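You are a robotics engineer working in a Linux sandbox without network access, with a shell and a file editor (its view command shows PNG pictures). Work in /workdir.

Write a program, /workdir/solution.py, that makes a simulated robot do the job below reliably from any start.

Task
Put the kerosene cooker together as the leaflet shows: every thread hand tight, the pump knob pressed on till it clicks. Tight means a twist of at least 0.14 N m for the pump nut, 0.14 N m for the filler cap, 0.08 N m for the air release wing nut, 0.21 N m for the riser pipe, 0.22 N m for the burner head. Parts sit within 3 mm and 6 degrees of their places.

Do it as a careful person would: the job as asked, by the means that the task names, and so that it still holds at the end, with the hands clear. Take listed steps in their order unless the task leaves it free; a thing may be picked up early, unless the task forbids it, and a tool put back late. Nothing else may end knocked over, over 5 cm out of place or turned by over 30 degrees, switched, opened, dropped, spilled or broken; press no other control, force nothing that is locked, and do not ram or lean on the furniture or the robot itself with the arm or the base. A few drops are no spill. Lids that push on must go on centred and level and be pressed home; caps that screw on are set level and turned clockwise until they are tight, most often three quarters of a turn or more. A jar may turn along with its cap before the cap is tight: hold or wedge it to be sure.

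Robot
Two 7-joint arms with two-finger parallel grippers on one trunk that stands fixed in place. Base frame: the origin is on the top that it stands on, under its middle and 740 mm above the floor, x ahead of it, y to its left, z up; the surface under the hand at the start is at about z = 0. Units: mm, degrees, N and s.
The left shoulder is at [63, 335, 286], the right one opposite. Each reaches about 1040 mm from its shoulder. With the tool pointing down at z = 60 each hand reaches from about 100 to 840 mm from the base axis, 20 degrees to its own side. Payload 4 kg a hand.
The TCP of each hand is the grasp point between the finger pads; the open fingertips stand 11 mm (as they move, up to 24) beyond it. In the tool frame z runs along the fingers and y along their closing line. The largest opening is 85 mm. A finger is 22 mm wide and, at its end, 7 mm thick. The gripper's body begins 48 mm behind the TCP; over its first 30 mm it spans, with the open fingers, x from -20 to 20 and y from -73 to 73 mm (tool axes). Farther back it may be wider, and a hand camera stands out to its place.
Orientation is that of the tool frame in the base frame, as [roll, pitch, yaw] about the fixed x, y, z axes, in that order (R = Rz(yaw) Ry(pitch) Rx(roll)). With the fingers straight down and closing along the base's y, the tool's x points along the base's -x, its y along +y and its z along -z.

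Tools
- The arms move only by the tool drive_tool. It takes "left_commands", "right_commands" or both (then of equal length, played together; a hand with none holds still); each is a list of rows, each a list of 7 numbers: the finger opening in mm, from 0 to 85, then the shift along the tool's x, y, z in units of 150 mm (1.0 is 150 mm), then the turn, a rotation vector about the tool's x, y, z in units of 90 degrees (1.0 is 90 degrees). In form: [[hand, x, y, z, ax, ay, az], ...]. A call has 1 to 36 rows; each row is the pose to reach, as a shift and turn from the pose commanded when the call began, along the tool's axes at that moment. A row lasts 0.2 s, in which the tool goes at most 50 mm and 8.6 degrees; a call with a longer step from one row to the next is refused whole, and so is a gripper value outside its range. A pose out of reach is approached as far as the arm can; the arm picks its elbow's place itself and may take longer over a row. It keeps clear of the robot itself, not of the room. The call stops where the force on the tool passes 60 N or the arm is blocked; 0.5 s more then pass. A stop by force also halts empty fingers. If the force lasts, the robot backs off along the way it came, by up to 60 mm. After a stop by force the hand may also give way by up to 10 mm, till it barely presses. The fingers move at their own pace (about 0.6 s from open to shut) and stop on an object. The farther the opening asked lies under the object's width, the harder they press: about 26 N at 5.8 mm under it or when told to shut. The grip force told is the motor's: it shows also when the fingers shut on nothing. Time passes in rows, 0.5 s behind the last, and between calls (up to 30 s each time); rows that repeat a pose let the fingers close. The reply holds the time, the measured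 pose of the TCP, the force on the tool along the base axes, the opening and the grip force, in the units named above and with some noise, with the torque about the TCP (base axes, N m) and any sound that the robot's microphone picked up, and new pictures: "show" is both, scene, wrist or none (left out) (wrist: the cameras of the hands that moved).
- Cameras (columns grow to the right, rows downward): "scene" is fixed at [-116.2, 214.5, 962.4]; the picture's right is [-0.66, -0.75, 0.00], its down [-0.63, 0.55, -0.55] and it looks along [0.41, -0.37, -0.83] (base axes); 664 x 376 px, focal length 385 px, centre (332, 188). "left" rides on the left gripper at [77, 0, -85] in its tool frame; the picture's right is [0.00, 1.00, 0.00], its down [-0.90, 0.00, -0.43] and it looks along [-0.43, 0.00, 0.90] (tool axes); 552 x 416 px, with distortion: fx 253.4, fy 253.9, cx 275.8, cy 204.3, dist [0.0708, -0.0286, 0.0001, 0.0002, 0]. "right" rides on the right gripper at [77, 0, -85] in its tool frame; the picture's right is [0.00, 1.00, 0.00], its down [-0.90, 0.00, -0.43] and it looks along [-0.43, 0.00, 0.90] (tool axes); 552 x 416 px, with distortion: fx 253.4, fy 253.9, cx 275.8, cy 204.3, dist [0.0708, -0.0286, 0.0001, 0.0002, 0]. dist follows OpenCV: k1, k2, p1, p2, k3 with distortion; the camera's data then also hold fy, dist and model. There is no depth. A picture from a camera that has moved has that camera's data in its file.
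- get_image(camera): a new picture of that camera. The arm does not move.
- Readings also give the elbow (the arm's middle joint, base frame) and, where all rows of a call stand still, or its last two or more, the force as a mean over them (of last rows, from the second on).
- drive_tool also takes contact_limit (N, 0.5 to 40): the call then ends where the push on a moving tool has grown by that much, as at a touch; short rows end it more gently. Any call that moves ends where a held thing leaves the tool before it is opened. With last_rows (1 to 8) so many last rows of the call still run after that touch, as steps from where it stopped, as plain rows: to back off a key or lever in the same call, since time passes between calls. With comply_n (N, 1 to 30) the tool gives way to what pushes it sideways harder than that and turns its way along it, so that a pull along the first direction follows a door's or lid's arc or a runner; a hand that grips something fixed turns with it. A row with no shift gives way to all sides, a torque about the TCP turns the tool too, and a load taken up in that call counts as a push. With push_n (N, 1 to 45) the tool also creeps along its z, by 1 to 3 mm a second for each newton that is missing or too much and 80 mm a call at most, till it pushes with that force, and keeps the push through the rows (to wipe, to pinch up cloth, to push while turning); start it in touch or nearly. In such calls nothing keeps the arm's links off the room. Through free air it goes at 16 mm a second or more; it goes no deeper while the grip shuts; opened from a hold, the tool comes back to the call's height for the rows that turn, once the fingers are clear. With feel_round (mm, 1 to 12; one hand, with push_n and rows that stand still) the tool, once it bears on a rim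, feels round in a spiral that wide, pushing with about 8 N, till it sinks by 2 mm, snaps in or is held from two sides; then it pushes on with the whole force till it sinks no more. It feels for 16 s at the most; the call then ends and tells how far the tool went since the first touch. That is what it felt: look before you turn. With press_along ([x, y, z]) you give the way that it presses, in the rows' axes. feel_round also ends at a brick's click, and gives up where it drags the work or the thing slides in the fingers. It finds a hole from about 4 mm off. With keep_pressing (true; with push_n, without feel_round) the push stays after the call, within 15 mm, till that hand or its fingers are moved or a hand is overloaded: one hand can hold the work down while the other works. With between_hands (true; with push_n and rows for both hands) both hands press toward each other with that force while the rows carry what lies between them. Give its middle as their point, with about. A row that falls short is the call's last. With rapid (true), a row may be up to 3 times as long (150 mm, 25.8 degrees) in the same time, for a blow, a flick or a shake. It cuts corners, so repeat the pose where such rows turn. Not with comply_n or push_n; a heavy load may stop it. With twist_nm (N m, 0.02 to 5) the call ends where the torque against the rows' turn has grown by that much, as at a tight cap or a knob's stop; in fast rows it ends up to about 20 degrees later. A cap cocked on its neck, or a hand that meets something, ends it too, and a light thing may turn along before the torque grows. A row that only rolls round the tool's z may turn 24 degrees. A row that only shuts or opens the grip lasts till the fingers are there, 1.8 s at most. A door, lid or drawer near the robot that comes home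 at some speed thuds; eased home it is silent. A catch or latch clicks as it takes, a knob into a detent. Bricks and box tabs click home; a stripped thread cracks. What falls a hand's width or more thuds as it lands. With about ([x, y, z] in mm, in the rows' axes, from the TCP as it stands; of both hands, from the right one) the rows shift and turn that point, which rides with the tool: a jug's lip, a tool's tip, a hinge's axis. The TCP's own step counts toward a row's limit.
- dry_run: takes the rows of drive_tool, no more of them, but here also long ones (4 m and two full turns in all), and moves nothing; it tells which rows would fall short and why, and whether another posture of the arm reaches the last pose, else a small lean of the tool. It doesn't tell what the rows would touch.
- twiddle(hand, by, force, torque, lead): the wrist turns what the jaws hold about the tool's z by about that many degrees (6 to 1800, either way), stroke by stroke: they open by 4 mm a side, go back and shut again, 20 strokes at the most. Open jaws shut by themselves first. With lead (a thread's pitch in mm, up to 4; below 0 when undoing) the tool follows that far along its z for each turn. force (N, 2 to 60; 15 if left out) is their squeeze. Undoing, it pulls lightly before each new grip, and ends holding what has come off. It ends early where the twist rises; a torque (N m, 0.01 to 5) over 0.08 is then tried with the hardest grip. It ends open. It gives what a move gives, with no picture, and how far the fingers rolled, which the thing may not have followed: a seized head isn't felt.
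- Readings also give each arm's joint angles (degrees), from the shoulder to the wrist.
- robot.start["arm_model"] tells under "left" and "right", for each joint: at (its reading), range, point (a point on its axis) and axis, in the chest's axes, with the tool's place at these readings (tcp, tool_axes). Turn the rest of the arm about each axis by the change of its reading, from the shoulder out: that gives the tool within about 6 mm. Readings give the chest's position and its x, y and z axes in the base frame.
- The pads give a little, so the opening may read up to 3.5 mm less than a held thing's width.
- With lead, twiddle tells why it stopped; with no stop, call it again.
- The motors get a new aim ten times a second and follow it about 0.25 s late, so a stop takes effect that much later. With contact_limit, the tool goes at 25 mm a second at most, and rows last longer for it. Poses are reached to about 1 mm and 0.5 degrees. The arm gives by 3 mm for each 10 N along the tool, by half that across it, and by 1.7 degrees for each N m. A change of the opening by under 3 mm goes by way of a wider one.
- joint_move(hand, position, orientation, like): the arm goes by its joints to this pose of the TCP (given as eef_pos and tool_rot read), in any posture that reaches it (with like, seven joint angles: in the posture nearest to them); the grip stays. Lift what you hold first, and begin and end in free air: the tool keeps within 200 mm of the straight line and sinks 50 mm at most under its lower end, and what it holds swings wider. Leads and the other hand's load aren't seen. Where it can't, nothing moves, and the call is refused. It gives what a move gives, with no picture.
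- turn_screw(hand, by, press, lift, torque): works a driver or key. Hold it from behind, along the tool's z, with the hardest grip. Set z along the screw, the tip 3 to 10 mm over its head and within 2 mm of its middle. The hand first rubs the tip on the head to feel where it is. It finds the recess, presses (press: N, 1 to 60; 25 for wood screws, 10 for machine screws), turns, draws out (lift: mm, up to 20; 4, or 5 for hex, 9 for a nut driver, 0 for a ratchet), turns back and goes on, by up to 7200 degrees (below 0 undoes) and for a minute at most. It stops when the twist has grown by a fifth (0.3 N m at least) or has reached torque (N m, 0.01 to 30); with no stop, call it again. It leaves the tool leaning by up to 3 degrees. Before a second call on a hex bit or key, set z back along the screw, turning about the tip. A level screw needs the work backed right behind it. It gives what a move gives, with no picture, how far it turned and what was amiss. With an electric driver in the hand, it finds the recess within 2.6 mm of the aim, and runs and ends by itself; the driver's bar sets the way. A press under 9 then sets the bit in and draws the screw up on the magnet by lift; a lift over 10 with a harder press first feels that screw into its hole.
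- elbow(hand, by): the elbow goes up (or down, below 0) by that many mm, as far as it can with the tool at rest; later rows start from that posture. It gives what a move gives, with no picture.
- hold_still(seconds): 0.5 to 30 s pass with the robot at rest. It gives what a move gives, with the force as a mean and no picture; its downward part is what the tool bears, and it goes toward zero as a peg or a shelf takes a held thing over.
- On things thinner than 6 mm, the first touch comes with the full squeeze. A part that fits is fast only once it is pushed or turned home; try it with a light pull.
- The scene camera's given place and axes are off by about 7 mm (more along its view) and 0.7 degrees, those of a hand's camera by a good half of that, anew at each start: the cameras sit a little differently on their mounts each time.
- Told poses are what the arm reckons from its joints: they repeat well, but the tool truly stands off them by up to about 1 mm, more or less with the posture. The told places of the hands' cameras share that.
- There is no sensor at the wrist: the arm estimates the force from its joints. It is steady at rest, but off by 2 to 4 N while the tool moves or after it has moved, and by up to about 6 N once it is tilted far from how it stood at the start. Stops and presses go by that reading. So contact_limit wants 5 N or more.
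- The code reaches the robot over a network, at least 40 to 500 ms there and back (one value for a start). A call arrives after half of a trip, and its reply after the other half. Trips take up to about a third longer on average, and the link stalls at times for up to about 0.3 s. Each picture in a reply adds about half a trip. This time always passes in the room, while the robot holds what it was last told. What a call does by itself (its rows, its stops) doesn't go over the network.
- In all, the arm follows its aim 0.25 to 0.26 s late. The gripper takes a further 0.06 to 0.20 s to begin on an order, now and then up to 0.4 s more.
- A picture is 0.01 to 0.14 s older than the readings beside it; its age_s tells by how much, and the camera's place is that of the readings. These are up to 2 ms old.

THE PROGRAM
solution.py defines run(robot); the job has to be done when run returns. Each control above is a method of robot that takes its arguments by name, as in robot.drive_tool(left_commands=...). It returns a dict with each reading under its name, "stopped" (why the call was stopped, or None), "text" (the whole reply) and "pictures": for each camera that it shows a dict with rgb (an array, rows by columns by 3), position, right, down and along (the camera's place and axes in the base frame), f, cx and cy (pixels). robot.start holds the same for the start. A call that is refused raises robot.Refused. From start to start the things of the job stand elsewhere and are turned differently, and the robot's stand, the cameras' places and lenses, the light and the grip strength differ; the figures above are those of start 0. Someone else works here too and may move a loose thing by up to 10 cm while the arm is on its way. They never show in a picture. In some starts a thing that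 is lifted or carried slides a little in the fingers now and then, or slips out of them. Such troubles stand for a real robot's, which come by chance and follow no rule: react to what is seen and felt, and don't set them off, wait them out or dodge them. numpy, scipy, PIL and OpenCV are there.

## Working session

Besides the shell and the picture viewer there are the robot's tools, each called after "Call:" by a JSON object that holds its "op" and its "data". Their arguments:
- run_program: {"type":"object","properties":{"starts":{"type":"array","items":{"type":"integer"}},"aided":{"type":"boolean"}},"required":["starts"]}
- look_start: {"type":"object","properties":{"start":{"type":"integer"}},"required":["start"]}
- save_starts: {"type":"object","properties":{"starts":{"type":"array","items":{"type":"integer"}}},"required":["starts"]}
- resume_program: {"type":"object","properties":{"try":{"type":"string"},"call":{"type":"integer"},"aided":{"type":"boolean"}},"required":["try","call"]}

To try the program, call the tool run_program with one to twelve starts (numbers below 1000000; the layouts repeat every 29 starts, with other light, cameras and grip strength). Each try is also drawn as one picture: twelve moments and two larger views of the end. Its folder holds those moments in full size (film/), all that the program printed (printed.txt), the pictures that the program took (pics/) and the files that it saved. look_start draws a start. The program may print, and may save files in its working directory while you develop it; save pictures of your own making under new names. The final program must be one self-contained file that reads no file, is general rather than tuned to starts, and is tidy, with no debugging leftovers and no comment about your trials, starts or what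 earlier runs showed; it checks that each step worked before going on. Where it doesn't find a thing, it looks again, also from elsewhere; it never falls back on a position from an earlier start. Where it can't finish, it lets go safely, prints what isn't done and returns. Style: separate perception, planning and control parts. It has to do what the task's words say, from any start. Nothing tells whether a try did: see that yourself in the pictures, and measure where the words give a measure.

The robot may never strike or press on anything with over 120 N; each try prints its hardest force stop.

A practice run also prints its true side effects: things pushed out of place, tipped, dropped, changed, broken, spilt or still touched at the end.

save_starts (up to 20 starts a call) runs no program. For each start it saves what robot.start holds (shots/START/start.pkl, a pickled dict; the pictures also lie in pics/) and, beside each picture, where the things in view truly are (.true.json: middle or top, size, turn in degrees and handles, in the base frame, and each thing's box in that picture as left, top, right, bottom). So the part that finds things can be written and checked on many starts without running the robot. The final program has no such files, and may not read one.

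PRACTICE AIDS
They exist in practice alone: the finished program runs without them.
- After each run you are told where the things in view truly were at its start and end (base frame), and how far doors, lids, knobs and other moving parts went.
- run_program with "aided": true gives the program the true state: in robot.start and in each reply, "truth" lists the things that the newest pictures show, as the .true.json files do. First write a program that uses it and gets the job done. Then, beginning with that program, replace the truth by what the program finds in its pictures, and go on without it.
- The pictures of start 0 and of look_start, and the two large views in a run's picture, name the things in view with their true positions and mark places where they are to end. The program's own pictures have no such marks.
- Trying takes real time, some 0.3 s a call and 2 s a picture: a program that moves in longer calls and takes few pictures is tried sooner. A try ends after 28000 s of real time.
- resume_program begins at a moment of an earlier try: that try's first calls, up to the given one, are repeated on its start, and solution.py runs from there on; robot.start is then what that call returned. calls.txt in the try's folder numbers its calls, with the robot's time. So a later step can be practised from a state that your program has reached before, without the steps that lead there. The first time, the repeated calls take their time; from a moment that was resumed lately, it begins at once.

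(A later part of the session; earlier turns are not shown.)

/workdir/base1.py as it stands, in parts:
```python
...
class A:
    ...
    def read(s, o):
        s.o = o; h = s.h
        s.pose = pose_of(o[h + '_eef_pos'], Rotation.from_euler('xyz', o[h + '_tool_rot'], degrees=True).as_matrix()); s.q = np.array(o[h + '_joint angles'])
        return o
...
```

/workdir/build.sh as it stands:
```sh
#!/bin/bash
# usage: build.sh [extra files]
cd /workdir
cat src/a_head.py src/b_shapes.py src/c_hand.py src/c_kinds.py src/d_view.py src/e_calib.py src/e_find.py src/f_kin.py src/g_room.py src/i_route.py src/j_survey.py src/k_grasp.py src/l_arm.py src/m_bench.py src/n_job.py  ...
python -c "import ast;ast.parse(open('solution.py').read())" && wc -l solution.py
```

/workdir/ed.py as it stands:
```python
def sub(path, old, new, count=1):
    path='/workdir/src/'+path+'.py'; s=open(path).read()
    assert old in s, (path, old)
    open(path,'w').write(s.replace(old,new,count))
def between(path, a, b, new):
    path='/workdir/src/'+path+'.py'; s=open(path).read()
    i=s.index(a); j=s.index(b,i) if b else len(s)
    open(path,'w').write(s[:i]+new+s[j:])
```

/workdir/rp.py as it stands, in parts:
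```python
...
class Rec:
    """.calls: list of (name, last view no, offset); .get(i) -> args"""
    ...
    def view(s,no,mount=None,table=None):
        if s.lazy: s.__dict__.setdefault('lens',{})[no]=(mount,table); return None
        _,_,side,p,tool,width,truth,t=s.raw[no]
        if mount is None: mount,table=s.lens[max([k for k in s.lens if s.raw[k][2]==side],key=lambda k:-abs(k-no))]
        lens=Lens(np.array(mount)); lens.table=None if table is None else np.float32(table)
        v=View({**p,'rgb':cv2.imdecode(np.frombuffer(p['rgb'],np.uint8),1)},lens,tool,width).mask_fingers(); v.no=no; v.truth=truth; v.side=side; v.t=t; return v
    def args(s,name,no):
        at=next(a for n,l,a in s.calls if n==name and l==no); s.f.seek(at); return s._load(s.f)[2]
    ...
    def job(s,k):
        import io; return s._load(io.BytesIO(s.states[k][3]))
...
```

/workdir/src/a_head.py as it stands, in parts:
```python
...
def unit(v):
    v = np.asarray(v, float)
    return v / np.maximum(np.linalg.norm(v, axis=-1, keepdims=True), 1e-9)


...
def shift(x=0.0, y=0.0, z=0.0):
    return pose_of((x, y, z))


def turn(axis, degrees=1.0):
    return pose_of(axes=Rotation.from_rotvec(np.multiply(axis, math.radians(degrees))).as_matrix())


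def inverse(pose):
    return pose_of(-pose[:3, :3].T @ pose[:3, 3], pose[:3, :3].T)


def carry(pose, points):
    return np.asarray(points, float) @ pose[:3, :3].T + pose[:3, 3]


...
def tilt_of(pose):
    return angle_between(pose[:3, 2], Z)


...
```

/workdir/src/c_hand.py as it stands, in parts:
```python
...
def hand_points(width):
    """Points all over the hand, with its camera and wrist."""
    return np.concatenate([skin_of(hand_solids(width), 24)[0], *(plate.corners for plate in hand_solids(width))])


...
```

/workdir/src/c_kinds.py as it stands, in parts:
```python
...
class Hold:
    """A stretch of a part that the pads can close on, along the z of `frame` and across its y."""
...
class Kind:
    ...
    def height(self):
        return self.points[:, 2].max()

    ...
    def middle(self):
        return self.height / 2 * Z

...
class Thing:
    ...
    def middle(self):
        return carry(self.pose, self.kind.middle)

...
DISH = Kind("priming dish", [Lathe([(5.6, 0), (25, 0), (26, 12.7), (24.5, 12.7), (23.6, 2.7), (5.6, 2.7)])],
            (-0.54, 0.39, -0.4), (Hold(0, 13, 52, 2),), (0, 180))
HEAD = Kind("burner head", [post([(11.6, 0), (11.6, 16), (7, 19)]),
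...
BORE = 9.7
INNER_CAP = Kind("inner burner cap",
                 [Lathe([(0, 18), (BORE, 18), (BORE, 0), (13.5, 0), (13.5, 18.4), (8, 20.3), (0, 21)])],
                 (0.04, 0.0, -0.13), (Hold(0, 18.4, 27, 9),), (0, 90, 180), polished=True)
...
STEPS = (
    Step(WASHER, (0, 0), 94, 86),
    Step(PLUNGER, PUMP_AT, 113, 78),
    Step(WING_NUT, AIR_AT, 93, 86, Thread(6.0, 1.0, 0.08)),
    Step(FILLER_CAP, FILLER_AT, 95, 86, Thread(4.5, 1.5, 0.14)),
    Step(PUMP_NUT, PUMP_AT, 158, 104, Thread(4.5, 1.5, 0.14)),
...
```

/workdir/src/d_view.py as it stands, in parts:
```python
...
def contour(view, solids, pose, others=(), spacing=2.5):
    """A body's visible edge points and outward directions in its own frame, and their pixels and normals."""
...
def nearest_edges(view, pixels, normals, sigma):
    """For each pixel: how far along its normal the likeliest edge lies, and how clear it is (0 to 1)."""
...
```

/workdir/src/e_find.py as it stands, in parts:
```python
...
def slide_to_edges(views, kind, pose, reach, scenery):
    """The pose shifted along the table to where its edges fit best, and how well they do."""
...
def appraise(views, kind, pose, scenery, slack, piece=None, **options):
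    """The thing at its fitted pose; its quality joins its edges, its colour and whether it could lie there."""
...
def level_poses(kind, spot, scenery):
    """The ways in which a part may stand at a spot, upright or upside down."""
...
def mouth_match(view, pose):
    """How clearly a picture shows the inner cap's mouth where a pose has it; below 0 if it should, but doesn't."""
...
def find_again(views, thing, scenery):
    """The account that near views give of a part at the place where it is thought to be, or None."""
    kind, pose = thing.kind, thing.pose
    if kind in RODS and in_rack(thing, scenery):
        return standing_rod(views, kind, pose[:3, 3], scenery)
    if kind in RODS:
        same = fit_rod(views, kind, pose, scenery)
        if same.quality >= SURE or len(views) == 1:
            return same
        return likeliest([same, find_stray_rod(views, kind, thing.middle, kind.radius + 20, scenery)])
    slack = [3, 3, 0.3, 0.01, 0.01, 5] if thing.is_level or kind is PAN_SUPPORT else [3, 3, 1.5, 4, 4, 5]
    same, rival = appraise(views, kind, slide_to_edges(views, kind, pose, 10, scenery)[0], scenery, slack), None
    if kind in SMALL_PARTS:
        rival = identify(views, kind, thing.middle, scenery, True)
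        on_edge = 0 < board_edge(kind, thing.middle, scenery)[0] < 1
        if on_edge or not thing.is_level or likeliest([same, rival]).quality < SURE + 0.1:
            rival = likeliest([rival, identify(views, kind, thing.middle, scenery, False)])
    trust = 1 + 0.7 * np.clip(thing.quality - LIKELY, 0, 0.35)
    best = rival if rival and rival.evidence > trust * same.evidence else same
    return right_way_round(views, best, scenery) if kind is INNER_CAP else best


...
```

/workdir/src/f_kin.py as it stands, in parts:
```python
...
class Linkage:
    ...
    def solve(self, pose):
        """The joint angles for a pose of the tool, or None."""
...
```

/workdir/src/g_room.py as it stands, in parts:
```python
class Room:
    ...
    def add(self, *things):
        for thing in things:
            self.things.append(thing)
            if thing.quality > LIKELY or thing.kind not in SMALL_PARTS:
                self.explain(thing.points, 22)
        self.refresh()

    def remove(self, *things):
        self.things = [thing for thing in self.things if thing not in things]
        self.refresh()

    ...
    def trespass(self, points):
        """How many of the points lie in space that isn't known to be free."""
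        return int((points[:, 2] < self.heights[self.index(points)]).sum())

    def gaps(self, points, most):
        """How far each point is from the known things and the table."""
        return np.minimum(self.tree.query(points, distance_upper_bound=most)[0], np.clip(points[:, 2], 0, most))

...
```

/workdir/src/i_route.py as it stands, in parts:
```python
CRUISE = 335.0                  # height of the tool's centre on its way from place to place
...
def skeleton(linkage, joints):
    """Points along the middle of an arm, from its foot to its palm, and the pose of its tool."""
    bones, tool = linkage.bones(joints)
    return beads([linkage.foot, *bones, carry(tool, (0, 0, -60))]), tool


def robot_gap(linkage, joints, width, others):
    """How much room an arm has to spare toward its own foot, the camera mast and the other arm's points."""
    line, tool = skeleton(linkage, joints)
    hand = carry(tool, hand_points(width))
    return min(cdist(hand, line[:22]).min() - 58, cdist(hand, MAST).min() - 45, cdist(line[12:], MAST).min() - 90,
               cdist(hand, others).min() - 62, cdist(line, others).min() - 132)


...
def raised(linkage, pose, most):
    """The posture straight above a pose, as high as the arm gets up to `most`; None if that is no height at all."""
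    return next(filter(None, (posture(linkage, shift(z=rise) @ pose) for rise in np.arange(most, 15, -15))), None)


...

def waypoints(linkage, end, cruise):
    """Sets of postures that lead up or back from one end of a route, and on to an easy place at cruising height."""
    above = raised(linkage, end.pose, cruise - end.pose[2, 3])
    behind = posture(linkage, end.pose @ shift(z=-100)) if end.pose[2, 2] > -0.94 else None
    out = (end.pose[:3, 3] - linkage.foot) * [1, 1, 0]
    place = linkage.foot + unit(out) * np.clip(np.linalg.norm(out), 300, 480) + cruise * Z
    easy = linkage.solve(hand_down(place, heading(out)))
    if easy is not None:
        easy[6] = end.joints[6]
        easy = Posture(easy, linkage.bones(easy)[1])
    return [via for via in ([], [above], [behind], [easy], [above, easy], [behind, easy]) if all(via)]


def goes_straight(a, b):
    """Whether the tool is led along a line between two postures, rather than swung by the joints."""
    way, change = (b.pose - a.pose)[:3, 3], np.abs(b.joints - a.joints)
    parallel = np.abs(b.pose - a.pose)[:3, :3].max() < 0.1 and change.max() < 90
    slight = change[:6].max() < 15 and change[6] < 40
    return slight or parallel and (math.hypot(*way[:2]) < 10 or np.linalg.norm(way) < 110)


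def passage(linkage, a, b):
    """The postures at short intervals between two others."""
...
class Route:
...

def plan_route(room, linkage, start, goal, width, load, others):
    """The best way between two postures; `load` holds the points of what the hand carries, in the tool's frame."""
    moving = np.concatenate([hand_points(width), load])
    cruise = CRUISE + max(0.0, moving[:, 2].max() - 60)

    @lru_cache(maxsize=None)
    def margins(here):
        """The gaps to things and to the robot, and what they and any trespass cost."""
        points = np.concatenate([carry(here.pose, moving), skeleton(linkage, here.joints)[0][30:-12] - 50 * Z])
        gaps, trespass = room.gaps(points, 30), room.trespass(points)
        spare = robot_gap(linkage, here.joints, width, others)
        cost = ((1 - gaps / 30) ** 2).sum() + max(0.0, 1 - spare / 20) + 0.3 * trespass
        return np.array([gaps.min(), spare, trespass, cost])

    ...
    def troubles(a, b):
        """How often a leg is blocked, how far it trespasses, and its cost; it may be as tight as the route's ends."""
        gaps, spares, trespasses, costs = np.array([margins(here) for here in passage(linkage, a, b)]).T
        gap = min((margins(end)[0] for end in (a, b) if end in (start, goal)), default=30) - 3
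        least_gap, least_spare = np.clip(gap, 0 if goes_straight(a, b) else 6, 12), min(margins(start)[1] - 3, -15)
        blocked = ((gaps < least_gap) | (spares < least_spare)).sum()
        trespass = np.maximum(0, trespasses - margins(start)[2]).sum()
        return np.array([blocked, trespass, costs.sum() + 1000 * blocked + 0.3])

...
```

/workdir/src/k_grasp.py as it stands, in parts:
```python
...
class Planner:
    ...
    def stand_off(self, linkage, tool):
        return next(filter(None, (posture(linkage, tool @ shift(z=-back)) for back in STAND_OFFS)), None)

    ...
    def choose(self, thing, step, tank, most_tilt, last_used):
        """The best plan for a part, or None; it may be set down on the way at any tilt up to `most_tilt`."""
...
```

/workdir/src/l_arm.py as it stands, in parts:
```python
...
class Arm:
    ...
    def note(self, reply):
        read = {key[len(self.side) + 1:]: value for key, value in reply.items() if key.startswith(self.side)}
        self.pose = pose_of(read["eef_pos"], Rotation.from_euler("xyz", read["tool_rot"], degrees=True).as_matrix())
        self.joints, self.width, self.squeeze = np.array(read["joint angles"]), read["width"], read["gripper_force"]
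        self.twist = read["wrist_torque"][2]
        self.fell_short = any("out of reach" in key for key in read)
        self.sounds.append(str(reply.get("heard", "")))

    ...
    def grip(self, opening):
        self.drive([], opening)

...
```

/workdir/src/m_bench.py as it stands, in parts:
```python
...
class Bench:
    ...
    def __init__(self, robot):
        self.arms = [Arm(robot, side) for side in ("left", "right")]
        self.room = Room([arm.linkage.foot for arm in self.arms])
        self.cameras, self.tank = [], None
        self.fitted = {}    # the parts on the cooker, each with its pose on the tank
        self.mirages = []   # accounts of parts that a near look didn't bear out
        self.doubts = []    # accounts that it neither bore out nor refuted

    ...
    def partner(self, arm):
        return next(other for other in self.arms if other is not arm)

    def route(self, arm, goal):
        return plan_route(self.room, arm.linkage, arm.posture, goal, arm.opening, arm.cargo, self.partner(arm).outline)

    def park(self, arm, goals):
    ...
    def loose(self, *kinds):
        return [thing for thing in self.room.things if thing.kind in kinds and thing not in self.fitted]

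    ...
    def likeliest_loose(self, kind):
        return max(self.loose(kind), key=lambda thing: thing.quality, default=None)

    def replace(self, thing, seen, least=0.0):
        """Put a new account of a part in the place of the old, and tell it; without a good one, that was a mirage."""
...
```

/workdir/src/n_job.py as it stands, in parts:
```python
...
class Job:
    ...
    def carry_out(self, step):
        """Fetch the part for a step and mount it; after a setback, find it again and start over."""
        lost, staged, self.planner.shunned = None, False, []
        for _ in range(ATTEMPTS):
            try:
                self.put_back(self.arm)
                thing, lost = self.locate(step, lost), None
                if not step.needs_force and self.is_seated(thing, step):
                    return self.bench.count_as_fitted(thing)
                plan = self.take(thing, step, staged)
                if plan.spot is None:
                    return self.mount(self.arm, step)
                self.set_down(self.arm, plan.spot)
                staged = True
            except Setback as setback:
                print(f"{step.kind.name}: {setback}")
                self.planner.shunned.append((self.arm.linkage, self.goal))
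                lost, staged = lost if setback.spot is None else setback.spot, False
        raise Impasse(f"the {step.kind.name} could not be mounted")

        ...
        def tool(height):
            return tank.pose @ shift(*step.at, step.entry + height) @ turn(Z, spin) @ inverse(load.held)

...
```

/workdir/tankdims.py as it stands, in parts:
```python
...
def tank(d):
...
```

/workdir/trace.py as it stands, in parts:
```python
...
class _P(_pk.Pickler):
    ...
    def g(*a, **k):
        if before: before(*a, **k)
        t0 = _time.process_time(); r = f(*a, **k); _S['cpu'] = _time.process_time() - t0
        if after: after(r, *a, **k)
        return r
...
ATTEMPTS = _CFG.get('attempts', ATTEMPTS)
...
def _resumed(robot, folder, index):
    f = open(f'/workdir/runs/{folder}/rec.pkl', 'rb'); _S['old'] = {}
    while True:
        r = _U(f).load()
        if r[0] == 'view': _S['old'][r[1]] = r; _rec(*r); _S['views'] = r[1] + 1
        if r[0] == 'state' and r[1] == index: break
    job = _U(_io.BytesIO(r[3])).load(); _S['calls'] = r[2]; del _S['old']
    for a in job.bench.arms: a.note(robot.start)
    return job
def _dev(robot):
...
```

```bash
cd /workdir; cat src/f_kin.py src/g_room.py src/c_hand.py; sed -n 519,530p runs/031_start114/calls.txt | cut -c1-250
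```

```text
# =============================================================================
# Planning: the arms, the room, and ways through it
# =============================================================================


class Linkage:
    """The kinematics of one arm: a shoulder, an elbow and a wrist, with the elbow kept on top."""

    MARGINS = np.array([5, 5, 5, 5, 8, 4, 8])

    def __init__(self, model, chest):
        points, axes = np.array(model["point"]) + chest, unit(model["axis"])
        tool = pose_of(np.array(model["tcp"]) + chest, Rotation.from_matrix(np.array(model["tool_axes"]).T).as_matrix())
        self.shoulder = np.array([*points[0, :2], points[1, 2]])
        self.foot = self.shoulder * [1, 1, 0]
        self.upper, self.fore = np.linalg.norm(points[3] - points[1]), np.linalg.norm(points[5] - points[3])
        self.hand = np.linalg.norm(tool[:3, 3] - points[5])
        self.low, self.high = np.array(model["range"]).T + np.outer([1, -1], self.MARGINS)
        self.signs, reached = np.zeros(7), np.eye(4)
        for k, (axis, angle) in enumerate(zip(axes, model["at"])):
            own = Y if k % 2 else Z
            self.signs[k] = np.sign(axis @ reached[:3, :3] @ own)
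            reached = reached @ turn(own, self.signs[k] * angle)
        self.flange = reached[:3, :3].T @ tool[:3, :3]

    def solve(self, pose):
        """The joint angles for a pose of the tool, or None."""
        reach = pose[:3, 3] - self.hand * pose[:3, 2] - self.shoulder
        length, out = np.linalg.norm(reach), math.hypot(reach[0], reach[1])
        bend = (length ** 2 - self.upper ** 2 - self.fore ** 2) / (2 * self.upper * self.fore)
        if abs(bend) > 0.97 or out < 90:
            return None
        bend, swing = math.acos(bend), math.atan2(reach[1], reach[0])
        crook = math.atan2(self.fore * math.sin(bend), self.upper + self.fore * math.cos(bend))
        lean = math.atan2(out, reach[2]) - crook
        (c, s), (cp, sp) = (math.cos(swing), math.sin(swing)), (math.cos(lean + bend), math.sin(lean + bend))
        rest = np.array([[c * cp, s * cp, -sp], [-s, c, 0], [c * sp, s * sp, cp]]) @ pose[:3, :3] @ self.flange.T
        side = 1 if rest[0, 2] > -0.3 * abs(rest[1, 2]) else -1
        joints = self.signs * np.degrees([
            swing, lean, 0, bend, math.atan2(side * rest[1, 2], side * rest[0, 2]),
            side * math.acos(np.clip(rest[2, 2], -1, 1)), math.atan2(side * rest[2, 1], -side * rest[2, 0])])
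        return joints if (joints >= self.low).all() and (joints <= self.high).all() else None

    def bones(self, joints):
        """The shoulder, elbow and wrist, and the pose of the tool."""
        reached, points = pose_of(self.shoulder), []
        for k, (angle, length) in enumerate(zip(self.signs * joints, (0, self.upper, 0, self.fore, 0, self.hand, 0))):
            reached = reached @ turn(Y if k % 2 else Z, angle) @ shift(z=length)
            points.append(reached[:3, 3])
        return np.array(points[0:5:2]), reached @ pose_of(axes=self.flange)


class Room:
    """What stands in the hands' way: the things that are known, and the space that no picture shows to be free."""

    CELL, CORNER, SHAPE = 10.0, np.array([-500.0, -1250.0]), (165, 250)
    TALL, UNSEEN = 275.0, 700.0     # the heights to allow for on the table and beyond it

    def __init__(self, feet):
        self.cells = self.CORNER + self.CELL * lattice(*map(np.arange, self.SHAPE))
        self.ceiling = np.full(len(self.cells), self.UNSEEN)
        self.sightings = np.zeros(len(self.cells), int)
        self.feet = np.array([*feet, (0, 0, 0)])
        self.explain(self.feet, 90)
        self.things = []
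        self.refresh()

    def carve(self, view):
        """Wherever a line of sight reaches the bare table, the space above that line is free."""
        near = np.flatnonzero(flat_distances(self.cells, view.eye) < 750)
        for level in (250, 200, 150, 100, 60, 30, 15, 0):
            if level < view.eye[2] - 60:
                free = near[sample(view.bare, view.project(np.c_[self.cells[near], np.full(len(near), level)])) > 250]
                self.ceiling[free] = np.minimum(self.ceiling[free], level)
                self.sightings[free] += level == 0
        under_hand = flat_distances(self.cells, view.tool[:3, 3]) < 135
        self.ceiling[under_hand] = np.minimum(self.ceiling[under_hand], self.TALL)

    def explain(self, points, margin):
        """Take whatever hides the table near these points to be something known."""
        self.ceiling[cKDTree(points[:, :2]).query(self.cells, distance_upper_bound=margin)[0] < margin] = 0

    def add(self, *things):
        for thing in things:
            self.things.append(thing)
            if thing.quality > LIKELY or thing.kind not in SMALL_PARTS:
                self.explain(thing.points, 22)
        self.refresh()

    def remove(self, *things):
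        self.things = [thing for thing in self.things if thing not in things]
        self.refresh()

    def apart_from(self, thing):
        return [other for other in self.things if other is not thing]

    def refresh(self, without=None):
        """Gather the obstacles anew, leaving out the thing that is being handled."""
        self.cloud = np.concatenate([[(0, 0, -100)], *(thing.points for thing in self.apart_from(without))])
        self.cloud = self.cloud[np.abs(self.cloud[:, 2]) > 2]
        self.tree = cKDTree(self.cloud)
        self.inland = np.full(len(self.cells), -1.0)    # how far each cell lies inside the outline of the table
        table = ndimage.binary_opening((self.sightings > 1).reshape(self.SHAPE), iterations=2).ravel()
        if table.any():
            sides = ConvexHull(self.cells[table]).equations
            self.inland = -(self.cells @ sides[:, :2].T + sides[:, 2]).max(1)
        heights = np.minimum(self.ceiling, np.where(self.inland > 10, self.TALL, self.UNSEEN))
        self.heights = ndimage.maximum_filter(ndimage.minimum_filter(heights.reshape(self.SHAPE), 2), 3).ravel()

    def index(self, points):
        index = np.round((np.asarray(points)[..., :2] - self.CORNER) / self.CELL).astype(int)
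        return np.ravel_multi_index(tuple(index.T), self.SHAPE, mode="clip")

    def trespass(self, points):
        """How many of the points lie in space that isn't known to be free."""
        return int((points[:, 2] < self.heights[self.index(points)]).sum())

    def gaps(self, points, most):
        """How far each point is from the known things and the table."""
        return np.minimum(self.tree.query(points, distance_upper_bound=most)[0], np.clip(points[:, 2], 0, most))

    def clearance(self, tool, width):
        """The gap between the hand and the nearest known thing, up to 20 mm."""
        local = carry(inverse(tool), self.cloud)
        local = local[(np.abs(local[:, :2]) < 120).all(1) & (local[:, 2] < 45)]
        return min([20.0] + [plate.distance(local).min() for plate in hand_solids(width) if len(local)])

    def height_around(self, point, radius):
        return self.cloud[flat_distances(self.cloud, point) < radius, 2].max(initial=0)

    def open_ground(self):
        """A test of whether a part not yet known might lie at a spot."""
        tall = ndimage.binary_opening(self.heights.reshape(self.SHAPE) >= 150, np.ones((9, 9)))
        is_low = ~ndimage.binary_dilation(tall).ravel() & (self.inland > -15)
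        certain = [thing.points for thing in self.things if thing.kind not in (BOARD, STAND)
                   and thing.quality > LIKELY - 0.1 * (thing.kind not in SMALL_PARTS)]
        taken = cKDTree(np.concatenate([self.feet, *certain])[:, :2])
        return lambda spot: (is_low[self.index(spot)] and taken.query(spot[:2])[0] > 5
                             and cdist([spot], self.feet).min() > 42)

    def elbow_room(self):
        """How far each cell is from anything on the table, from the board's edge and from the table's."""
        floor = floor_under(np.c_[self.cells, np.zeros(len(self.cells))], self.things).reshape(self.SHAPE)
        taken = (self.heights > 0) | (self.inland < 30) | (ndimage.morphological_gradient(floor, 3) > 0).ravel()
        taken[self.index(self.cloud[self.cloud[:, 2] > BOARD.height + 1])] = True
        taken |= cdist(self.cells, self.feet[:, :2]).min(1) < 90
        return self.CELL * ndimage.distance_transform_edt(~taken.reshape(self.SHAPE)).ravel()


# =============================================================================
# Models: the hand
# =============================================================================

def fingertip(width):
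    """How far the fingertips stand beyond the tool's centre at an opening."""
    return 24.2 - 57.15 + math.sqrt(57.15 ** 2 - (width / 2 - 5) ** 2)


def both_sides(outline, depth):
    return [Plate(outline, -depth, depth, turn(Z, side)) for side in (90, -90)]


def pads(width):
    tip = fingertip(width)
    return both_sides(rectangle(width / 2 + 0.15, width / 2 + 6.8, tip - 37.1, tip), 10.85)


def fingers(width):
    """The fingers, their links and the palm, in the tool's frame."""
    y, tip, wide = width / 2, fingertip(width), 62 + width / 8
    finger = [(y, tip - 38), (y + 14, tip - 38), (y + 12, tip - 14), (y + 7, tip), (y, tip)]
    links = [(5, -78), (wide, -78), (wide, -62), (y + 31, tip - 46), (y + 13, tip - 35), (y + 1, tip - 38)]
    return both_sides(finger, 11) + both_sides(links, 20) + [Plate(rectangle(-20, 20, -78, -48), -38, 38)]


WRIST = [Plate([47 * bearing(45 * k + 22.5)[:2] for k in range(8)], 78, 340, turn(X, -90)),
         Plate(rectangle(-54, 100, -130, -76), -19, 19), Plate(rectangle(30, 76, -172, -128), -48, 48)]


@lru_cache(maxsize=None)
def hand_solids(width):
    return fingers(width) + WRIST


@lru_cache(maxsize=None)
def hand_points(width):
    """Points all over the hand, with its camera and wrist."""
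    return np.concatenate([skin_of(hand_solids(width), 24)[0], *(plate.corners for plate in hand_solids(width))])


def hand_down(position, camera_side):
    """The tool's pose with the fingers down and the camera on the side of that bearing."""
    return shift(*position) @ turn(Z, camera_side) @ turn(X, 180)
519 1363.8 s joint_move
520 1368.1 s joint_move
521 1372.4 s joint_move
522 1373.2 s drive_tool
523 1374.5 s drive_tool
524 1376.4 s drive_tool
525 1377.4 s drive_tool
526 1378.6 s drive_tool
527 1386.4 s joint_move
528 1391.5 s drive_tool
529 1397.9 s drive_tool
530 1403.0 s drive_tool
```

```bash
cd /workdir; cat > c23.py <<'E'
import sys,glob
exec(open('rp.py').read())
names=sys.argv[1].split(',')
for run in sorted(glob.glob('runs/031_*'))+sorted(glob.glob('runs/028_*')):
    R=Rec(run[5:])
    log=open(run+'/log.txt').read().split('\n')
    for nm in names:
      nos=sorted({int(l.split('find_again v')[1].split()[0]) for l in log if 'find_again v' in l and nm in l})
      out=[]
      for no in nos:
        views,thing,sc=R.args('find_again',no)
        if nm not in thing.kind.name or not thing.is_level: continue
        k=thing.kind; r={}
        for pose in level_poses(k,thing.middle*[1,1,0],sc):
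            if abs(carry(pose,k.middle)[2]-thing.middle[2])>3: continue
            p,m=slide_to_edges(views,k,pose,6,sc)
            r[round(tilt_of(p))]=appraise(views,k,p,sc,[3,3,0.3,0.01,0.01,12])
        if len(r)==2: out.append(f'{no}:t{tilt_of(thing.pose):.0f} {r[0].quality:.2f}/{r[180].quality:.2f}={r[180].quality/r[0].quality:.2f}')
      print(run[5:],nm,*out,flush=True)
E
timeout 300 python c23.py "ming dish" > /tmp/c23.txt 2>&1 &
cat > c24.py <<'E'
exec(open('rp.py').read())
R=Rec('031_start114'); job=R.job(9); b=job.bench; arm=b.arms[1]; L=arm.linkage
v=R.view(107); tool=v.tool
spot=np.array([501,-619.8,1.4]); tool=shift(0,0,-43)@tool; tool=tool@shift(z=-45)
print(tool, L.solve(tool))
arm.aim=arm.pose=tool; arm.joints=L.solve(tool); arm.opening=34
th=b.likeliest_loose(INNER_CAP); b.room.remove(th); th=Thing(INNER_CAP,shift(501,-620,0)); b.room.add(th)
b.arms[0].joints=np.array([-78,-2,12,103,0,78,0.])
plan=job.planner.choose(th,STEPS[9],b.tank.pose,10,L)
goal=job.planner.stand_off(L,plan.part@plan.grip.pose); print(goal.joints,goal.pose)
start=arm.posture
others=b.arms[0].outline
moving=hand_points(34)
def m(here):
    points=np.concatenate([carry(here.pose,moving),skeleton(L,here.joints)[0][30:-12]-50*Z]); g=b.room.gaps(points,30)
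    return g.min(), robot_gap(L,here.joints,34,others), b.room.trespass(points)
print('start',m(start),'goal',m(goal))
for via in waypoints(L,start,CRUISE): print('S',[(w.pose[:3,3].round(),w.joints.round()) for w in via])
for via in waypoints(L,goal,CRUISE): print('G',[(w.pose[:3,3].round(),w.joints.round()) for w in via])
for out in waypoints(L,start,CRUISE):
  for back in waypoints(L,goal,CRUISE):
    legs=list(itertools.pairwise([start,*out,*back[::-1],goal]))
    print(len(out),len(back),[np.array([m(h) for h in passage(L,*leg)]).min(0)[:2].round().tolist() for leg in legs])
r=b.route(arm,goal); print(r.blocked,r.trespass)
E
python c24.py; wait; cat /tmp/c23.txt
```

```text
[[   0.53    0.      0.85  447.21]
 [   0.     -1.      0.   -620.72]
 [   0.85    0.     -0.53   56.6 ]
 [   0.      0.      0.      1.  ]] [-66.86  53.86  -0.   130.28  64.77 -59.76   4.42]
[-33.33  37.45  -0.    82.67  -0.01  59.88   3.33] [[   0.87   -0.5    -0.    501.  ]
 [  -0.5    -0.87   -0.   -620.  ]
 [   0.      0.     -1.    152.56]
 [   0.      0.      0.      1.  ]]
start (np.float64(30.0), np.float64(129.24902691754417), 0) goal (np.float64(30.0), np.float64(254.65700832629204), 0)
S []
S [(array([ 447., -621.,  335.]), array([-67.,  10.,  -0., 119., -76.,  54., 118.]))]
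S [(array([ 444., -618.,  335.]), array([-37.,  23.,  -0.,  72.,  -0.,  85.,   4.]))]
S [(array([ 447., -621.,  335.]), array([-67.,  10.,  -0., 119., -76.,  54., 118.])), (array([ 444., -618.,  335.]), array([-37.,  23.,  -0.,  72.,  -0.,  85.,   4.]))]
G []
G [(array([ 501., -620.,  335.]), array([-33.,  30.,  -0.,  60.,  -0.,  89.,   3.]))]
G [(array([ 461., -594.,  335.]), array([-33.,  23.,  -0.,  72.,  -0.,  85.,   3.]))]
G [(array([ 501., -620.,  335.]), array([-33.,  30.,  -0.,  60.,  -0.,  89.,   3.])), (array([ 461., -594.,  335.]), array([-33.,  23.,  -0.,  72.,  -0.,  85.,   3.]))]
0 0 [[0.0, 133.0]]
0 1 [[0.0, 133.0], [30.0, 255.0]]
0 1 [[0.0, 133.0], [30.0, 255.0]]
0 2 [[0.0, 133.0], [30.0, 255.0], [30.0, 255.0]]
1 0 [[10.0, 130.0], [30.0, 175.0]]
1 1 [[10.0, 130.0], [30.0, 177.0], [30.0, 255.0]]
1 1 [[10.0, 130.0], [30.0, 176.0], [30.0, 255.0]]
1 2 [[10.0, 130.0], [30.0, 176.0], [30.0, 255.0], [30.0, 255.0]]
1 0 [[0.0, 133.0], [30.0, 255.0]]
1 1 [[0.0, 133.0], [30.0, 255.0], [30.0, 255.0]]
1 1 [[0.0, 133.0], [30.0, 255.0], [30.0, 255.0]]
1 2 [[0.0, 133.0], [30.0, 255.0], [30.0, 255.0], [30.0, 255.0]]
2 0 [[10.0, 130.0], [30.0, 176.0], [30.0, 255.0]]
2 1 [[10.0, 130.0], [30.0, 176.0], [30.0, 255.0], [30.0, 255.0]]
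2 1 [[10.0, 130.0], [30.0, 176.0], [30.0, 255.0], [30.0, 255.0]]
2 2 [[10.0, 130.0], [30.0, 176.0], [30.0, 255.0], [30.0, 255.0], [30.0, 255.0]]
True 7989.0
031_start104 ming dish 68:t0 0.74/0.59=0.80 69:t0 0.80/0.57=0.72
031_start113 ming dish 67:t0 0.72/0.56=0.77 68:t0 0.76/0.53=0.69
031_start114 ming dish 95:t0 0.63/0.57=0.91 96:t0 0.67/0.57=0.84
031_start115 ming dish 64:t0 0.50/0.39=0.78 65:t0 0.48/0.39=0.81 67:t0 0.63/0.52=0.83 68:t0 0.66/0.52=0.79
031_start121 ming dish 65:t0 0.61/0.61=1.00 66:t0 0.66/0.57=0.87
031_start122 ming dish 71:t0 0.67/0.61=0.92 72:t0 0.72/0.55=0.76
031_start123 ming dish 76:t0 0.60/0.46=0.76 77:t0 0.63/0.42=0.67
031_start125 ming dish 67:t0 0.68/0.59=0.87 68:t0 0.72/0.57=0.79
031_start126 ming dish 74:t0 0.45/0.32=0.72 75:t0 0.46/0.34=0.74 77:t0 0.66/0.50=0.77 78:t0 0.73/0.55=0.75 81:t0 0.47/0.61=1.31 82:t0 0.42/0.56=1.34 92:t0 0.48/0.62=1.29 93:t0 0.41/0.57=1.37 107:t0 0.14/0.15=1.07 108:t0 0.18/0.17=0.92 109:t0 0.18/0.16=0.92 110:t0 0.15/0.16=1.06 116:t0 0.33/0.33=1.01 117:t0 0.31/0.28=0.91 118:t0 0.31/0.29=0.93 119:t0 0.22/0.25=1.16 120:t0 0.22/0.22=1.00 121:t0 0.23/0.25=1.05 122:t0 0.31/0.30=0.97 123:t0 0.30/0.29=0.98 124:t0 0.29/0.28=0.98 145:t0 0.33/0.30=0.91 146:t0 0.33/0.27=0.80 166:t0 0.20/0.15=0.74 175:t0 0.29/0.26=0.88 176:t0 0.28/0.27=0.94
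031_start127 ming dish 82:t0 0.50/0.58=1.16 83:t0 0.52/0.55=1.06
031_start129 ming dish 75:t0 0.63/0.58=0.92 76:t0 0.67/0.52=0.77
031_start130 ming dish 65:t0 0.47/0.59=1.27 66:t0 0.48/0.50=1.04
028_start103 ming dish 59:t0 0.59/0.57=0.98 60:t0 0.62/0.52=0.84
028_start104 ming dish 68:t0 0.76/0.60=0.78 69:t0 0.81/0.57=0.71
028_start108 ming dish 65:t0 0.52/0.45=0.87 66:t0 0.55/0.44=0.81
028_start112 ming dish 70:t0 0.57/0.61=1.07 71:t0 0.61/0.59=0.97
028_start116 ming dish 80:t0 0.51/0.58=1.16 81:t0 0.51/0.53=1.03
028_start117 ming dish 75:t0 0.46/0.57=1.24 76:t0 0.48/0.48=1.01
028_start118 ming dish 71:t0 0.62/0.62=1.00 72:t0 0.64/0.61=0.95
028_start119 ming dish 67:t0 0.66/0.59=0.90 68:t0 0.71/0.57=0.80
028_start120 ming dish 74:t0 0.67/0.55=0.82 75:t0 0.69/0.51=0.73
028_start124 ming dish 62:t0 0.58/0.58=1.00 63:t0 0.63/0.50=0.80
028_start125 ming dish
028_start128 ming dish 69:t0 0.46/0.60=1.29 70:t0 0.46/0.54=1.17
```

```bash
cd /workdir; cat > e1.py <<'E'
from ed import *
between('e_find','def mouth_match','def find_again','''def mouth_match(view, kind, pose):
    """How clearly a picture shows a part's mouth where a pose has it; below 0 if it should, but doesn't."""
    points, _, pixels, normals = contour(view, kind.solids, pose, spacing=1.5)
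    lip, facing = np.linalg.norm(points, axis=1) < MOUTHS[kind], -unit(carry(inverse(pose), view.eye))[2]
    if kind is DISH:
        facing = 1.0
    if facing < 0.15 or lip.sum() < (15 if kind is INNER_CAP else 8):
        return 0.0
    offset, clarity = nearest_edges(view, pixels[lip], normals[lip], 1.0)
    return np.mean(clarity * np.exp(-0.5 * offset ** 2)) + 0.25 * facing - 0.64


def right_way_round(views, part, scenery):
    """The account of a part, turned end for end if its mouth shows that; its outline hardly does."""
    flipped = part.pose @ shift(*2 * part.kind.middle) @ turn(X, 180)
    slack = [3, 3, 0.3, 0.01, 0.01, 5] if part.is_level else [3, 3, 1.5, 4, 4, 5]
    other = appraise(views, part.kind, flipped, scenery, slack)
    lead = sum(mouth_match(view, part.kind, other.pose) - mouth_match(view, part.kind, part.pose) for view in views)
    return Thing(part.kind, other.pose, max(part.quality, other.quality), other.edges) if lead > 0.06 else part


''')
E
cat ed.py; cat > c25.py <<'E'
import sys,glob
exec(open('rp.py').read())
def hole(view,pose):
    points,_,pixels,normals=contour(view,DISH.solids,pose,spacing=1.0)
    lip=np.linalg.norm(points[:,:2],axis=1)<5.7
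    if lip.sum()<8: return 0.
    offset,clarity=nearest_edges(view,pixels[lip],normals[lip],1.0)
    return np.mean(clarity*np.exp(-0.5*offset**2))
for run in sorted(glob.glob(f'runs/{sys.argv[1]}_*')):
    R=Rec(run[5:]); nm='ming dish'
    log=open(run+'/log.txt').read().split('\n')
    nos=sorted({int(l.split('find_again v')[1].split()[0]) for l in log if 'find_again v' in l and nm in l})
    out=[]
    for no in nos[:8]:
        views,thing,sc=R.args('find_again',no)
        if nm not in thing.kind.name: continue
        slack=[3,3,0.3,0.01,0.01,5] if thing.is_level else [3,3,1.5,4,4,5]
        a=appraise(views,DISH,slide_to_edges(views,DISH,thing.pose,6,sc)[0],sc,slack)
        b=appraise(views,DISH,a.pose@shift(*2*DISH.middle)@turn(X,180),sc,slack)
        out.append(f'{no}:t{tilt_of(a.pose):.0f} q{a.quality:.2f} '+','.join(f'{hole(v,a.pose):.2f}/{hole(v,b.pose):.2f}' for v in views))
    print(run[5:],*out,sep=' | ',flush=True)
E
timeout 200 python c25.py 031 > /tmp/a.txt 2>&1 & timeout 200 python c25.py 028 > /tmp/b.txt 2>&1; wait; cat /tmp/a.txt /tmp/b.txt
```

```text
def sub(path, old, new, count=1):
    path='/workdir/src/'+path+'.py'; s=open(path).read()
    assert old in s, (path, old)
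    open(path,'w').write(s.replace(old,new,count))
def between(path, a, b, new):
    path='/workdir/src/'+path+'.py'; s=open(path).read()
    i=s.index(a); j=s.index(b,i) if b else len(s)
    open(path,'w').write(s[:i]+new+s[j:])
031_start104 | 68:t0 q0.74 0.88/0.36 | 69:t0 q0.80 0.87/0.36,0.91/0.17
031_start113 | 67:t0 q0.73 0.88/0.34 | 68:t0 q0.76 0.88/0.26,0.89/0.24
031_start114 | 95:t0 q0.63 0.81/0.20 | 96:t0 q0.67 0.81/0.16,0.86/0.10
031_start115 | 64:t0 q0.50 0.83/0.23 | 65:t0 q0.48 0.83/0.24,0.85/0.27 | 67:t0 q0.63 0.80/0.27 | 68:t0 q0.66 0.79/0.18,0.82/0.12
031_start121 | 65:t0 q0.61 0.79/0.39 | 66:t0 q0.65 0.84/0.32,0.90/0.10
031_start122 | 71:t0 q0.67 0.84/0.42 | 72:t0 q0.72 0.84/0.36,0.88/0.11
031_start123 | 76:t0 q0.60 0.80/0.15 | 77:t0 q0.63 0.80/0.12,0.87/0.11
031_start125 | 67:t0 q0.68 0.88/0.23 | 68:t0 q0.72 0.85/0.19,0.86/0.15
031_start126 | 74:t0 q0.45 0.89/0.15 | 75:t0 q0.46 0.89/0.16,0.89/0.35 | 77:t0 q0.66 0.83/0.18 | 78:t0 q0.74 0.84/0.18,0.91/0.17 | 81:t0 q0.47 0.22/0.88 | 82:t0 q0.42 0.21/0.89,0.17/0.79 | 92:t0 q0.48 0.20/0.89 | 93:t0 q0.42 0.22/0.89,0.09/0.84
031_start127 | 82:t0 q0.51 0.61/0.44 | 83:t0 q0.52 0.62/0.40,0.71/0.14
031_start129 | 75:t0 q0.64 0.80/0.34 | 76:t0 q0.68 0.83/0.32,0.83/0.11
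031_start130 | 65:t0 q0.47 0.60/0.50 | 66:t0 q0.48 0.69/0.46,0.63/0.19
028_start103 | 59:t0 q0.58 0.76/0.39 | 60:t0 q0.62 0.85/0.32,0.80/0.10
028_start104 | 68:t0 q0.76 0.88/0.37 | 69:t0 q0.81 0.87/0.37,0.90/0.11
028_start108 | 65:t0 q0.52 0.67/0.25 | 66:t0 q0.55 0.66/0.24,0.63/0.13
028_start112 | 70:t0 q0.57 0.74/0.41 | 71:t0 q0.60 0.79/0.32,0.80/0.18
028_start116 | 26:t26 q0.52 0.68/0.15 | 27:t24 q0.55 0.64/0.29,0.72/0.20 | 77:t24 q0.51 0.51/0.19,0.72/0.20,0.56/0.35 | 78:t24 q0.48 0.48/0.20,0.71/0.20,0.56/0.30,0.47/0.20 | 80:t0 q0.49 0.67/0.49 | 81:t0 q0.51 0.74/0.44,0.69/0.17
028_start117 | 75:t0 q0.46 0.52/0.53 | 76:t0 q0.48 0.51/0.55,0.58/0.15
028_start118 | 71:t0 q0.62 0.81/0.40 | 72:t0 q0.64 0.74/0.44,0.86/0.13
028_start119 | 67:t0 q0.66 0.76/0.46 | 68:t0 q0.71 0.76/0.38,0.83/0.19
028_start120 | 74:t0 q0.67 0.80/0.16 | 75:t0 q0.69 0.82/0.12,0.86/0.12
028_start124 | 62:t0 q0.59 0.79/0.34 | 63:t0 q0.63 0.78/0.38,0.81/0.14
028_start125
028_start128 | 25:t16 q0.51 0.66/0.12 | 26:t16 q0.49 0.65/0.13,0.65/0.42 | 27:t12 q0.52 0.62/0.16,0.67/0.38,0.71/0.14 | 66:t12 q0.53 0.61/0.16,0.67/0.43,0.70/0.15,0.65/0.36 | 67:t11 q0.50 0.68/0.43,0.69/0.15,0.66/0.37,0.51/0.17 | 69:t0 q0.46 0.57/0.50 | 70:t0 q0.46 0.54/0.49,0.61/0.11
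```

```bash
cd /workdir; cat > e1.py <<'E'
from ed import *
between('e_find','def mouth_match','def find_again','''def lip_match(view, kind, pose, reach):
    """The share that a picture confirms of a part's edges within reach of its origin; None if it shows too few."""
    points, _, pixels, normals = contour(view, kind.solids, pose, spacing=1.5)
    lip = np.linalg.norm(points, axis=1) < reach
    if lip.sum() < 15:
        return None
    offset, clarity = nearest_edges(view, pixels[lip], normals[lip], 1.0)
    return np.mean(clarity * np.exp(-0.5 * offset ** 2))


def mouth_match(view, pose):
    """How clearly a picture shows the inner cap's mouth where a pose has it; below 0 if it should, but doesn't."""
    match, facing = lip_match(view, INNER_CAP, pose, BORE + 0.1), -unit(carry(inverse(pose), view.eye))[2]
    return 0.0 if match is None or facing < 0.15 else match + 0.25 * facing - 0.64


def hole_match(view, pose):
    """How clearly a picture shows the hole of the priming dish where a pose has it; upright is likelier."""
    match = lip_match(view, DISH, pose, 6.3)
    return 0.1 * pose[2, 2] + (0.0 if match is None else match - 0.5)


TELLTALES = {INNER_CAP: mouth_match, DISH: hole_match}      # for the parts whose outline hardly tells their ends apart


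def right_way_round(views, part, scenery):
    """The account of a part, turned end for end if its telltale shows that."""
    flipped, telltale = part.pose @ shift(*2 * part.kind.middle) @ turn(X, 180), TELLTALES[part.kind]
    slack = [3, 3, 0.3, 0.01, 0.01, 5] if part.is_level else [3, 3, 1.5, 4, 4, 5]
    other = appraise(views, part.kind, flipped, scenery, slack)
    lead = sum(telltale(view, other.pose) - telltale(view, part.pose) for view in views)
    return Thing(part.kind, other.pose, max(part.quality, other.quality), other.edges) if lead > 0.06 else part


''')
sub('e_find',"if kind is INNER_CAP else best","if kind in TELLTALES else best")
sub('c_kinds',"(Hold(0, 13, 52, 2),), (0, 180))","(Hold(0, 13, 52, 2),), (0, 85, 180))")
between('i_route','def waypoints','    behind = ','''def waypoints(linkage, end, cruise):
    """Sets of postures that lead up or back from one end of a route, and on to an easy place at cruising height."""
    above = clear = raised(linkage, end.pose, cruise - end.pose[2, 3])
    while clear and not goes_straight(end, clear):
        clear = raised(linkage, end.pose, clear.pose[2, 3] - end.pose[2, 3] - 15)
''')
sub('i_route',"""    return [via for via in ([], [above], [behind], [easy], [above, easy], [behind, easy]) if all(via)]""",
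"""    firsts = [[], [above], [behind]] + [[clear]] * (clear is not above)
    return [first + then for then in ([], [easy]) for first in firsts if all(first + then)]""")
sub('i_route',"def plan_route(room, linkage, start, goal, width, load, others):\n    \"\"\"The best way between two postures; `load` holds the points of what the hand carries, in the tool's frame.\"\"\"",
"def plan_route(room, linkage, start, goal, width, load, others, berth):\n    \"\"\"The best way between two postures, which is blocked where it gives things less than some berth.\n\n    `load` holds the points of what the hand carries, in the tool's frame, and `others` those of the other arm.\"\"\"")
sub('i_route',"""        least_gap, least_spare = np.clip(gap, 0 if goes_straight(a, b) else 6, 12), min(margins(start)[1] - 3, -15)
""","""        least_gap = np.clip(gap, 0 if goes_straight(a, b) else berth / 2, berth)
        least_spare = min(margins(start)[1] - 3, -15)
""")
sub('m_bench',"""        return plan_route(self.room, arm.linkage, arm.posture, goal, arm.opening, arm.cargo, self.partner(arm).outline)
""","""        others = self.partner(arm).outline
        return plan_route(self.room, arm.linkage, arm.posture, goal, arm.opening, arm.cargo, others, self.berth)
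""")
sub('m_bench',"""        self.fitted = {}  ""","""        self.berth = WIDE_BERTH
        self.fitted = {}  """)
sub('m_bench',"""# =============================================================================


class Bench:""","""# =============================================================================

WIDE_BERTH, NARROW_BERTH = 12.0, 5.0    # how near a travelling hand may come to things: as a rule, and in need


class Bench:""")
sub('n_job',"""        for _ in range(ATTEMPTS):
            try:
""","""        for attempt in range(ATTEMPTS):
            self.bench.berth = WIDE_BERTH if attempt < 6 else NARROW_BERTH
            try:
""")
E
python e1.py; sed -i 's/job=R.job(9); b=job.bench;/job=R.job(9); b=job.bench; b.berth=12;/' c24.py; python c24.py | tail -22 > /tmp/a.txt &
cat > c26.py <<'E'
exec(open('rp.py').read())
import time
R=Rec('031_start126'); job=R.job(7); b=job.bench
for no in (74,75,77,78,81,82,92,93):
    views,thing,sc=R.args('find_again',no); t0=time.time(); t=find_again(views,thing,sc); print(no,round(t.quality,2),tilt_of(t.pose).round(),t.middle,round(time.time()-t0,1))
b.room.remove(b.likeliest_loose(DISH)); b.room.add(t)
for k in range(3):
    t0=time.time(); plan=job.planner.choose(t,STEPS[7],b.tank.pose,tilt_of(t.pose)+10 if k==0 else tilt_of(t.pose)-45,b.arms[1].linkage)
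    print(plan and (plan.cost,tilt_of(plan.grip.pose@turn(X,180)),plan.grip.merit,(plan.part@plan.grip.pose).round(2), plan.spot is not None and ((plan.spot@plan.grip.pose).round(2),tilt_of(plan.spot))),time.time()-t0)
    if not plan or plan.spot is None: break
    b.room.remove(t); t=Thing(DISH,plan.spot); b.room.add(t)
E
python c26.py; wait; cat /tmp/a.txt
```

```text
0 2 [[0.0, 133.0], [30.0, 255.0], [30.0, 255.0]]
1 0 [[10.0, 130.0], [30.0, 175.0]]
1 1 [[10.0, 130.0], [30.0, 177.0], [30.0, 255.0]]
1 1 [[10.0, 130.0], [30.0, 176.0], [30.0, 255.0]]
1 2 [[10.0, 130.0], [30.0, 176.0], [30.0, 255.0], [30.0, 255.0]]
1 0 [[30.0, 123.0], [30.0, 126.0]]
1 1 [[30.0, 123.0], [30.0, 127.0], [30.0, 255.0]]
1 1 [[30.0, 123.0], [30.0, 126.0], [30.0, 255.0]]
1 2 [[30.0, 123.0], [30.0, 126.0], [30.0, 255.0], [30.0, 255.0]]
1 0 [[0.0, 133.0], [30.0, 255.0]]
1 1 [[0.0, 133.0], [30.0, 255.0], [30.0, 255.0]]
1 1 [[0.0, 133.0], [30.0, 255.0], [30.0, 255.0]]
1 2 [[0.0, 133.0], [30.0, 255.0], [30.0, 255.0], [30.0, 255.0]]
2 0 [[10.0, 130.0], [30.0, 176.0], [30.0, 255.0]]
2 1 [[10.0, 130.0], [30.0, 176.0], [30.0, 255.0], [30.0, 255.0]]
2 1 [[10.0, 130.0], [30.0, 176.0], [30.0, 255.0], [30.0, 255.0]]
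2 2 [[10.0, 130.0], [30.0, 176.0], [30.0, 255.0], [30.0, 255.0], [30.0, 255.0]]
2 0 [[30.0, 123.0], [30.0, 126.0], [30.0, 255.0]]
2 1 [[30.0, 123.0], [30.0, 126.0], [30.0, 255.0], [30.0, 255.0]]
2 1 [[30.0, 123.0], [30.0, 126.0], [30.0, 255.0], [30.0, 255.0]]
2 2 [[30.0, 123.0], [30.0, 126.0], [30.0, 255.0], [30.0, 255.0], [30.0, 255.0]]
False 7954.0Traceback (most recent call last):
  File "/workdir/c26.py", line 5, in <module>
    views,thing,sc=R.args('find_again',no); t0=time.time(); t=find_again(views,thing,sc); print(no,round(t.quality,2),tilt_of(t.pose).round(),t.middle,round(time.time()-t0,1))
                                                                                                                      ^^^^^^^^^^^^^^^^^^^^^
AttributeError: 'float' object has no attribute 'round'
```

```bash
cd /workdir; sed -i 's/tilt_of(t.pose).round()/round(tilt_of(t.pose))/' c26.py; python c26.py
```

```text
74 0.45 0 [ 182.54 -415.62    6.38] 0.9
75 0.46 0 [ 182.75 -415.35    6.19] 1.5
77 0.66 0 [ -20.53 -630.88    6.32] 0.2
78 0.74 0 [ -20.64 -630.88    6.17] 0.4
81 0.61 180 [ 168.78 -715.99   14.1 ] 0.7
82 0.56 180 [ 168.69 -715.89   14.07] 1.6
92 0.62 180 [ 168.44 -716.9    14.04] 0.7
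93 0.57 180 [ 168.51 -716.92   13.98] 1.5
(np.float64(15.864461267724352), 122.0, np.float64(0.5188382074805034), array([[  -0.53,   -0.  ,   -0.85,  179.64],
       [  -0.  ,    1.  ,   -0.  , -716.91],
       [   0.85,    0.  ,   -0.53,   29.03],
       [   0.  ,    0.  ,    0.  ,    1.  ]]), (array([[   0.69,    0.5 ,   -0.52,  283.83],
       [   0.4 ,   -0.87,   -0.3 , -642.02],
       [  -0.6 ,   -0.  ,   -0.8 ,   43.24],
       [   0.  ,    0.  ,    0.  ,    1.  ]]), 85.0)) 15.69688105583191
(np.float64(9.405310262202299), 34.99999999999999, np.float64(0.4938541739150652), array([[   0.56,    0.5 ,    0.66,  254.45],
       [   0.32,   -0.87,    0.38, -658.98],
       [   0.77,    0.  ,   -0.64,   40.64],
       [   0.  ,    0.  ,    0.  ,    1.  ]]), (array([[   0.71,    0.5 ,   -0.5 ,   14.84],
       [   0.41,   -0.87,   -0.29, -677.21],
       [  -0.57,    0.  ,   -0.82,   24.86],
       [   0.  ,    0.  ,    0.  ,    1.  ]]), 0.0)) 3.9634242057800293
(np.float64(1.1853054074467286), 0.0, np.float64(0.7262692307692308), array([[  -0.26,   -0.97,   -0.  ,   10.  ],
       [  -0.97,    0.26,    0.  , -680.  ],
       [   0.  ,    0.  ,   -1.  ,   22.2 ],
       [   0.  ,    0.  ,    0.  ,    1.  ]]), False) 0.5344066619873047
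```

```bash
cd /workdir; python - <<'E'
s=open('trace.py').read()
s=s.replace("""    for a in job.bench.arms: a.note(robot.start)
""","""    job.bench.berth = 12
    for a in job.bench.arms: a.note(robot.start)
    if 'put' in _CFG:
        for a in job.bench.arms: a.aim, a.opening = a.pose, min(85.0, a.width)
        kind = STEPS[index].kind; job.bench.room.remove(*job.bench.loose(kind)); job.bench.room.add(Thing(kind, shift(*_CFG['put']), 0.53, 355))
""")
open('trace.py','w').write(s)
E
echo '{"all":{"time":3600,"setbacks":8},"126":{"resume":"031_start126","steps":[7],"put":[167.7,-715.5,8]},"114":{"resume":"031_start114","steps":[9]}}' > devcfg.json; ./build.sh trace.py; sed -n 424,429p runs/031_start126/calls.txt
```

```text
2899 solution.py
424 1154.3 s drive_tool
425 1155.2 s drive_tool
426 1162.4 s joint_move
427 1163.3 s drive_tool
428 1172.9 s joint_move
429 1174.2 s drive_tool
```

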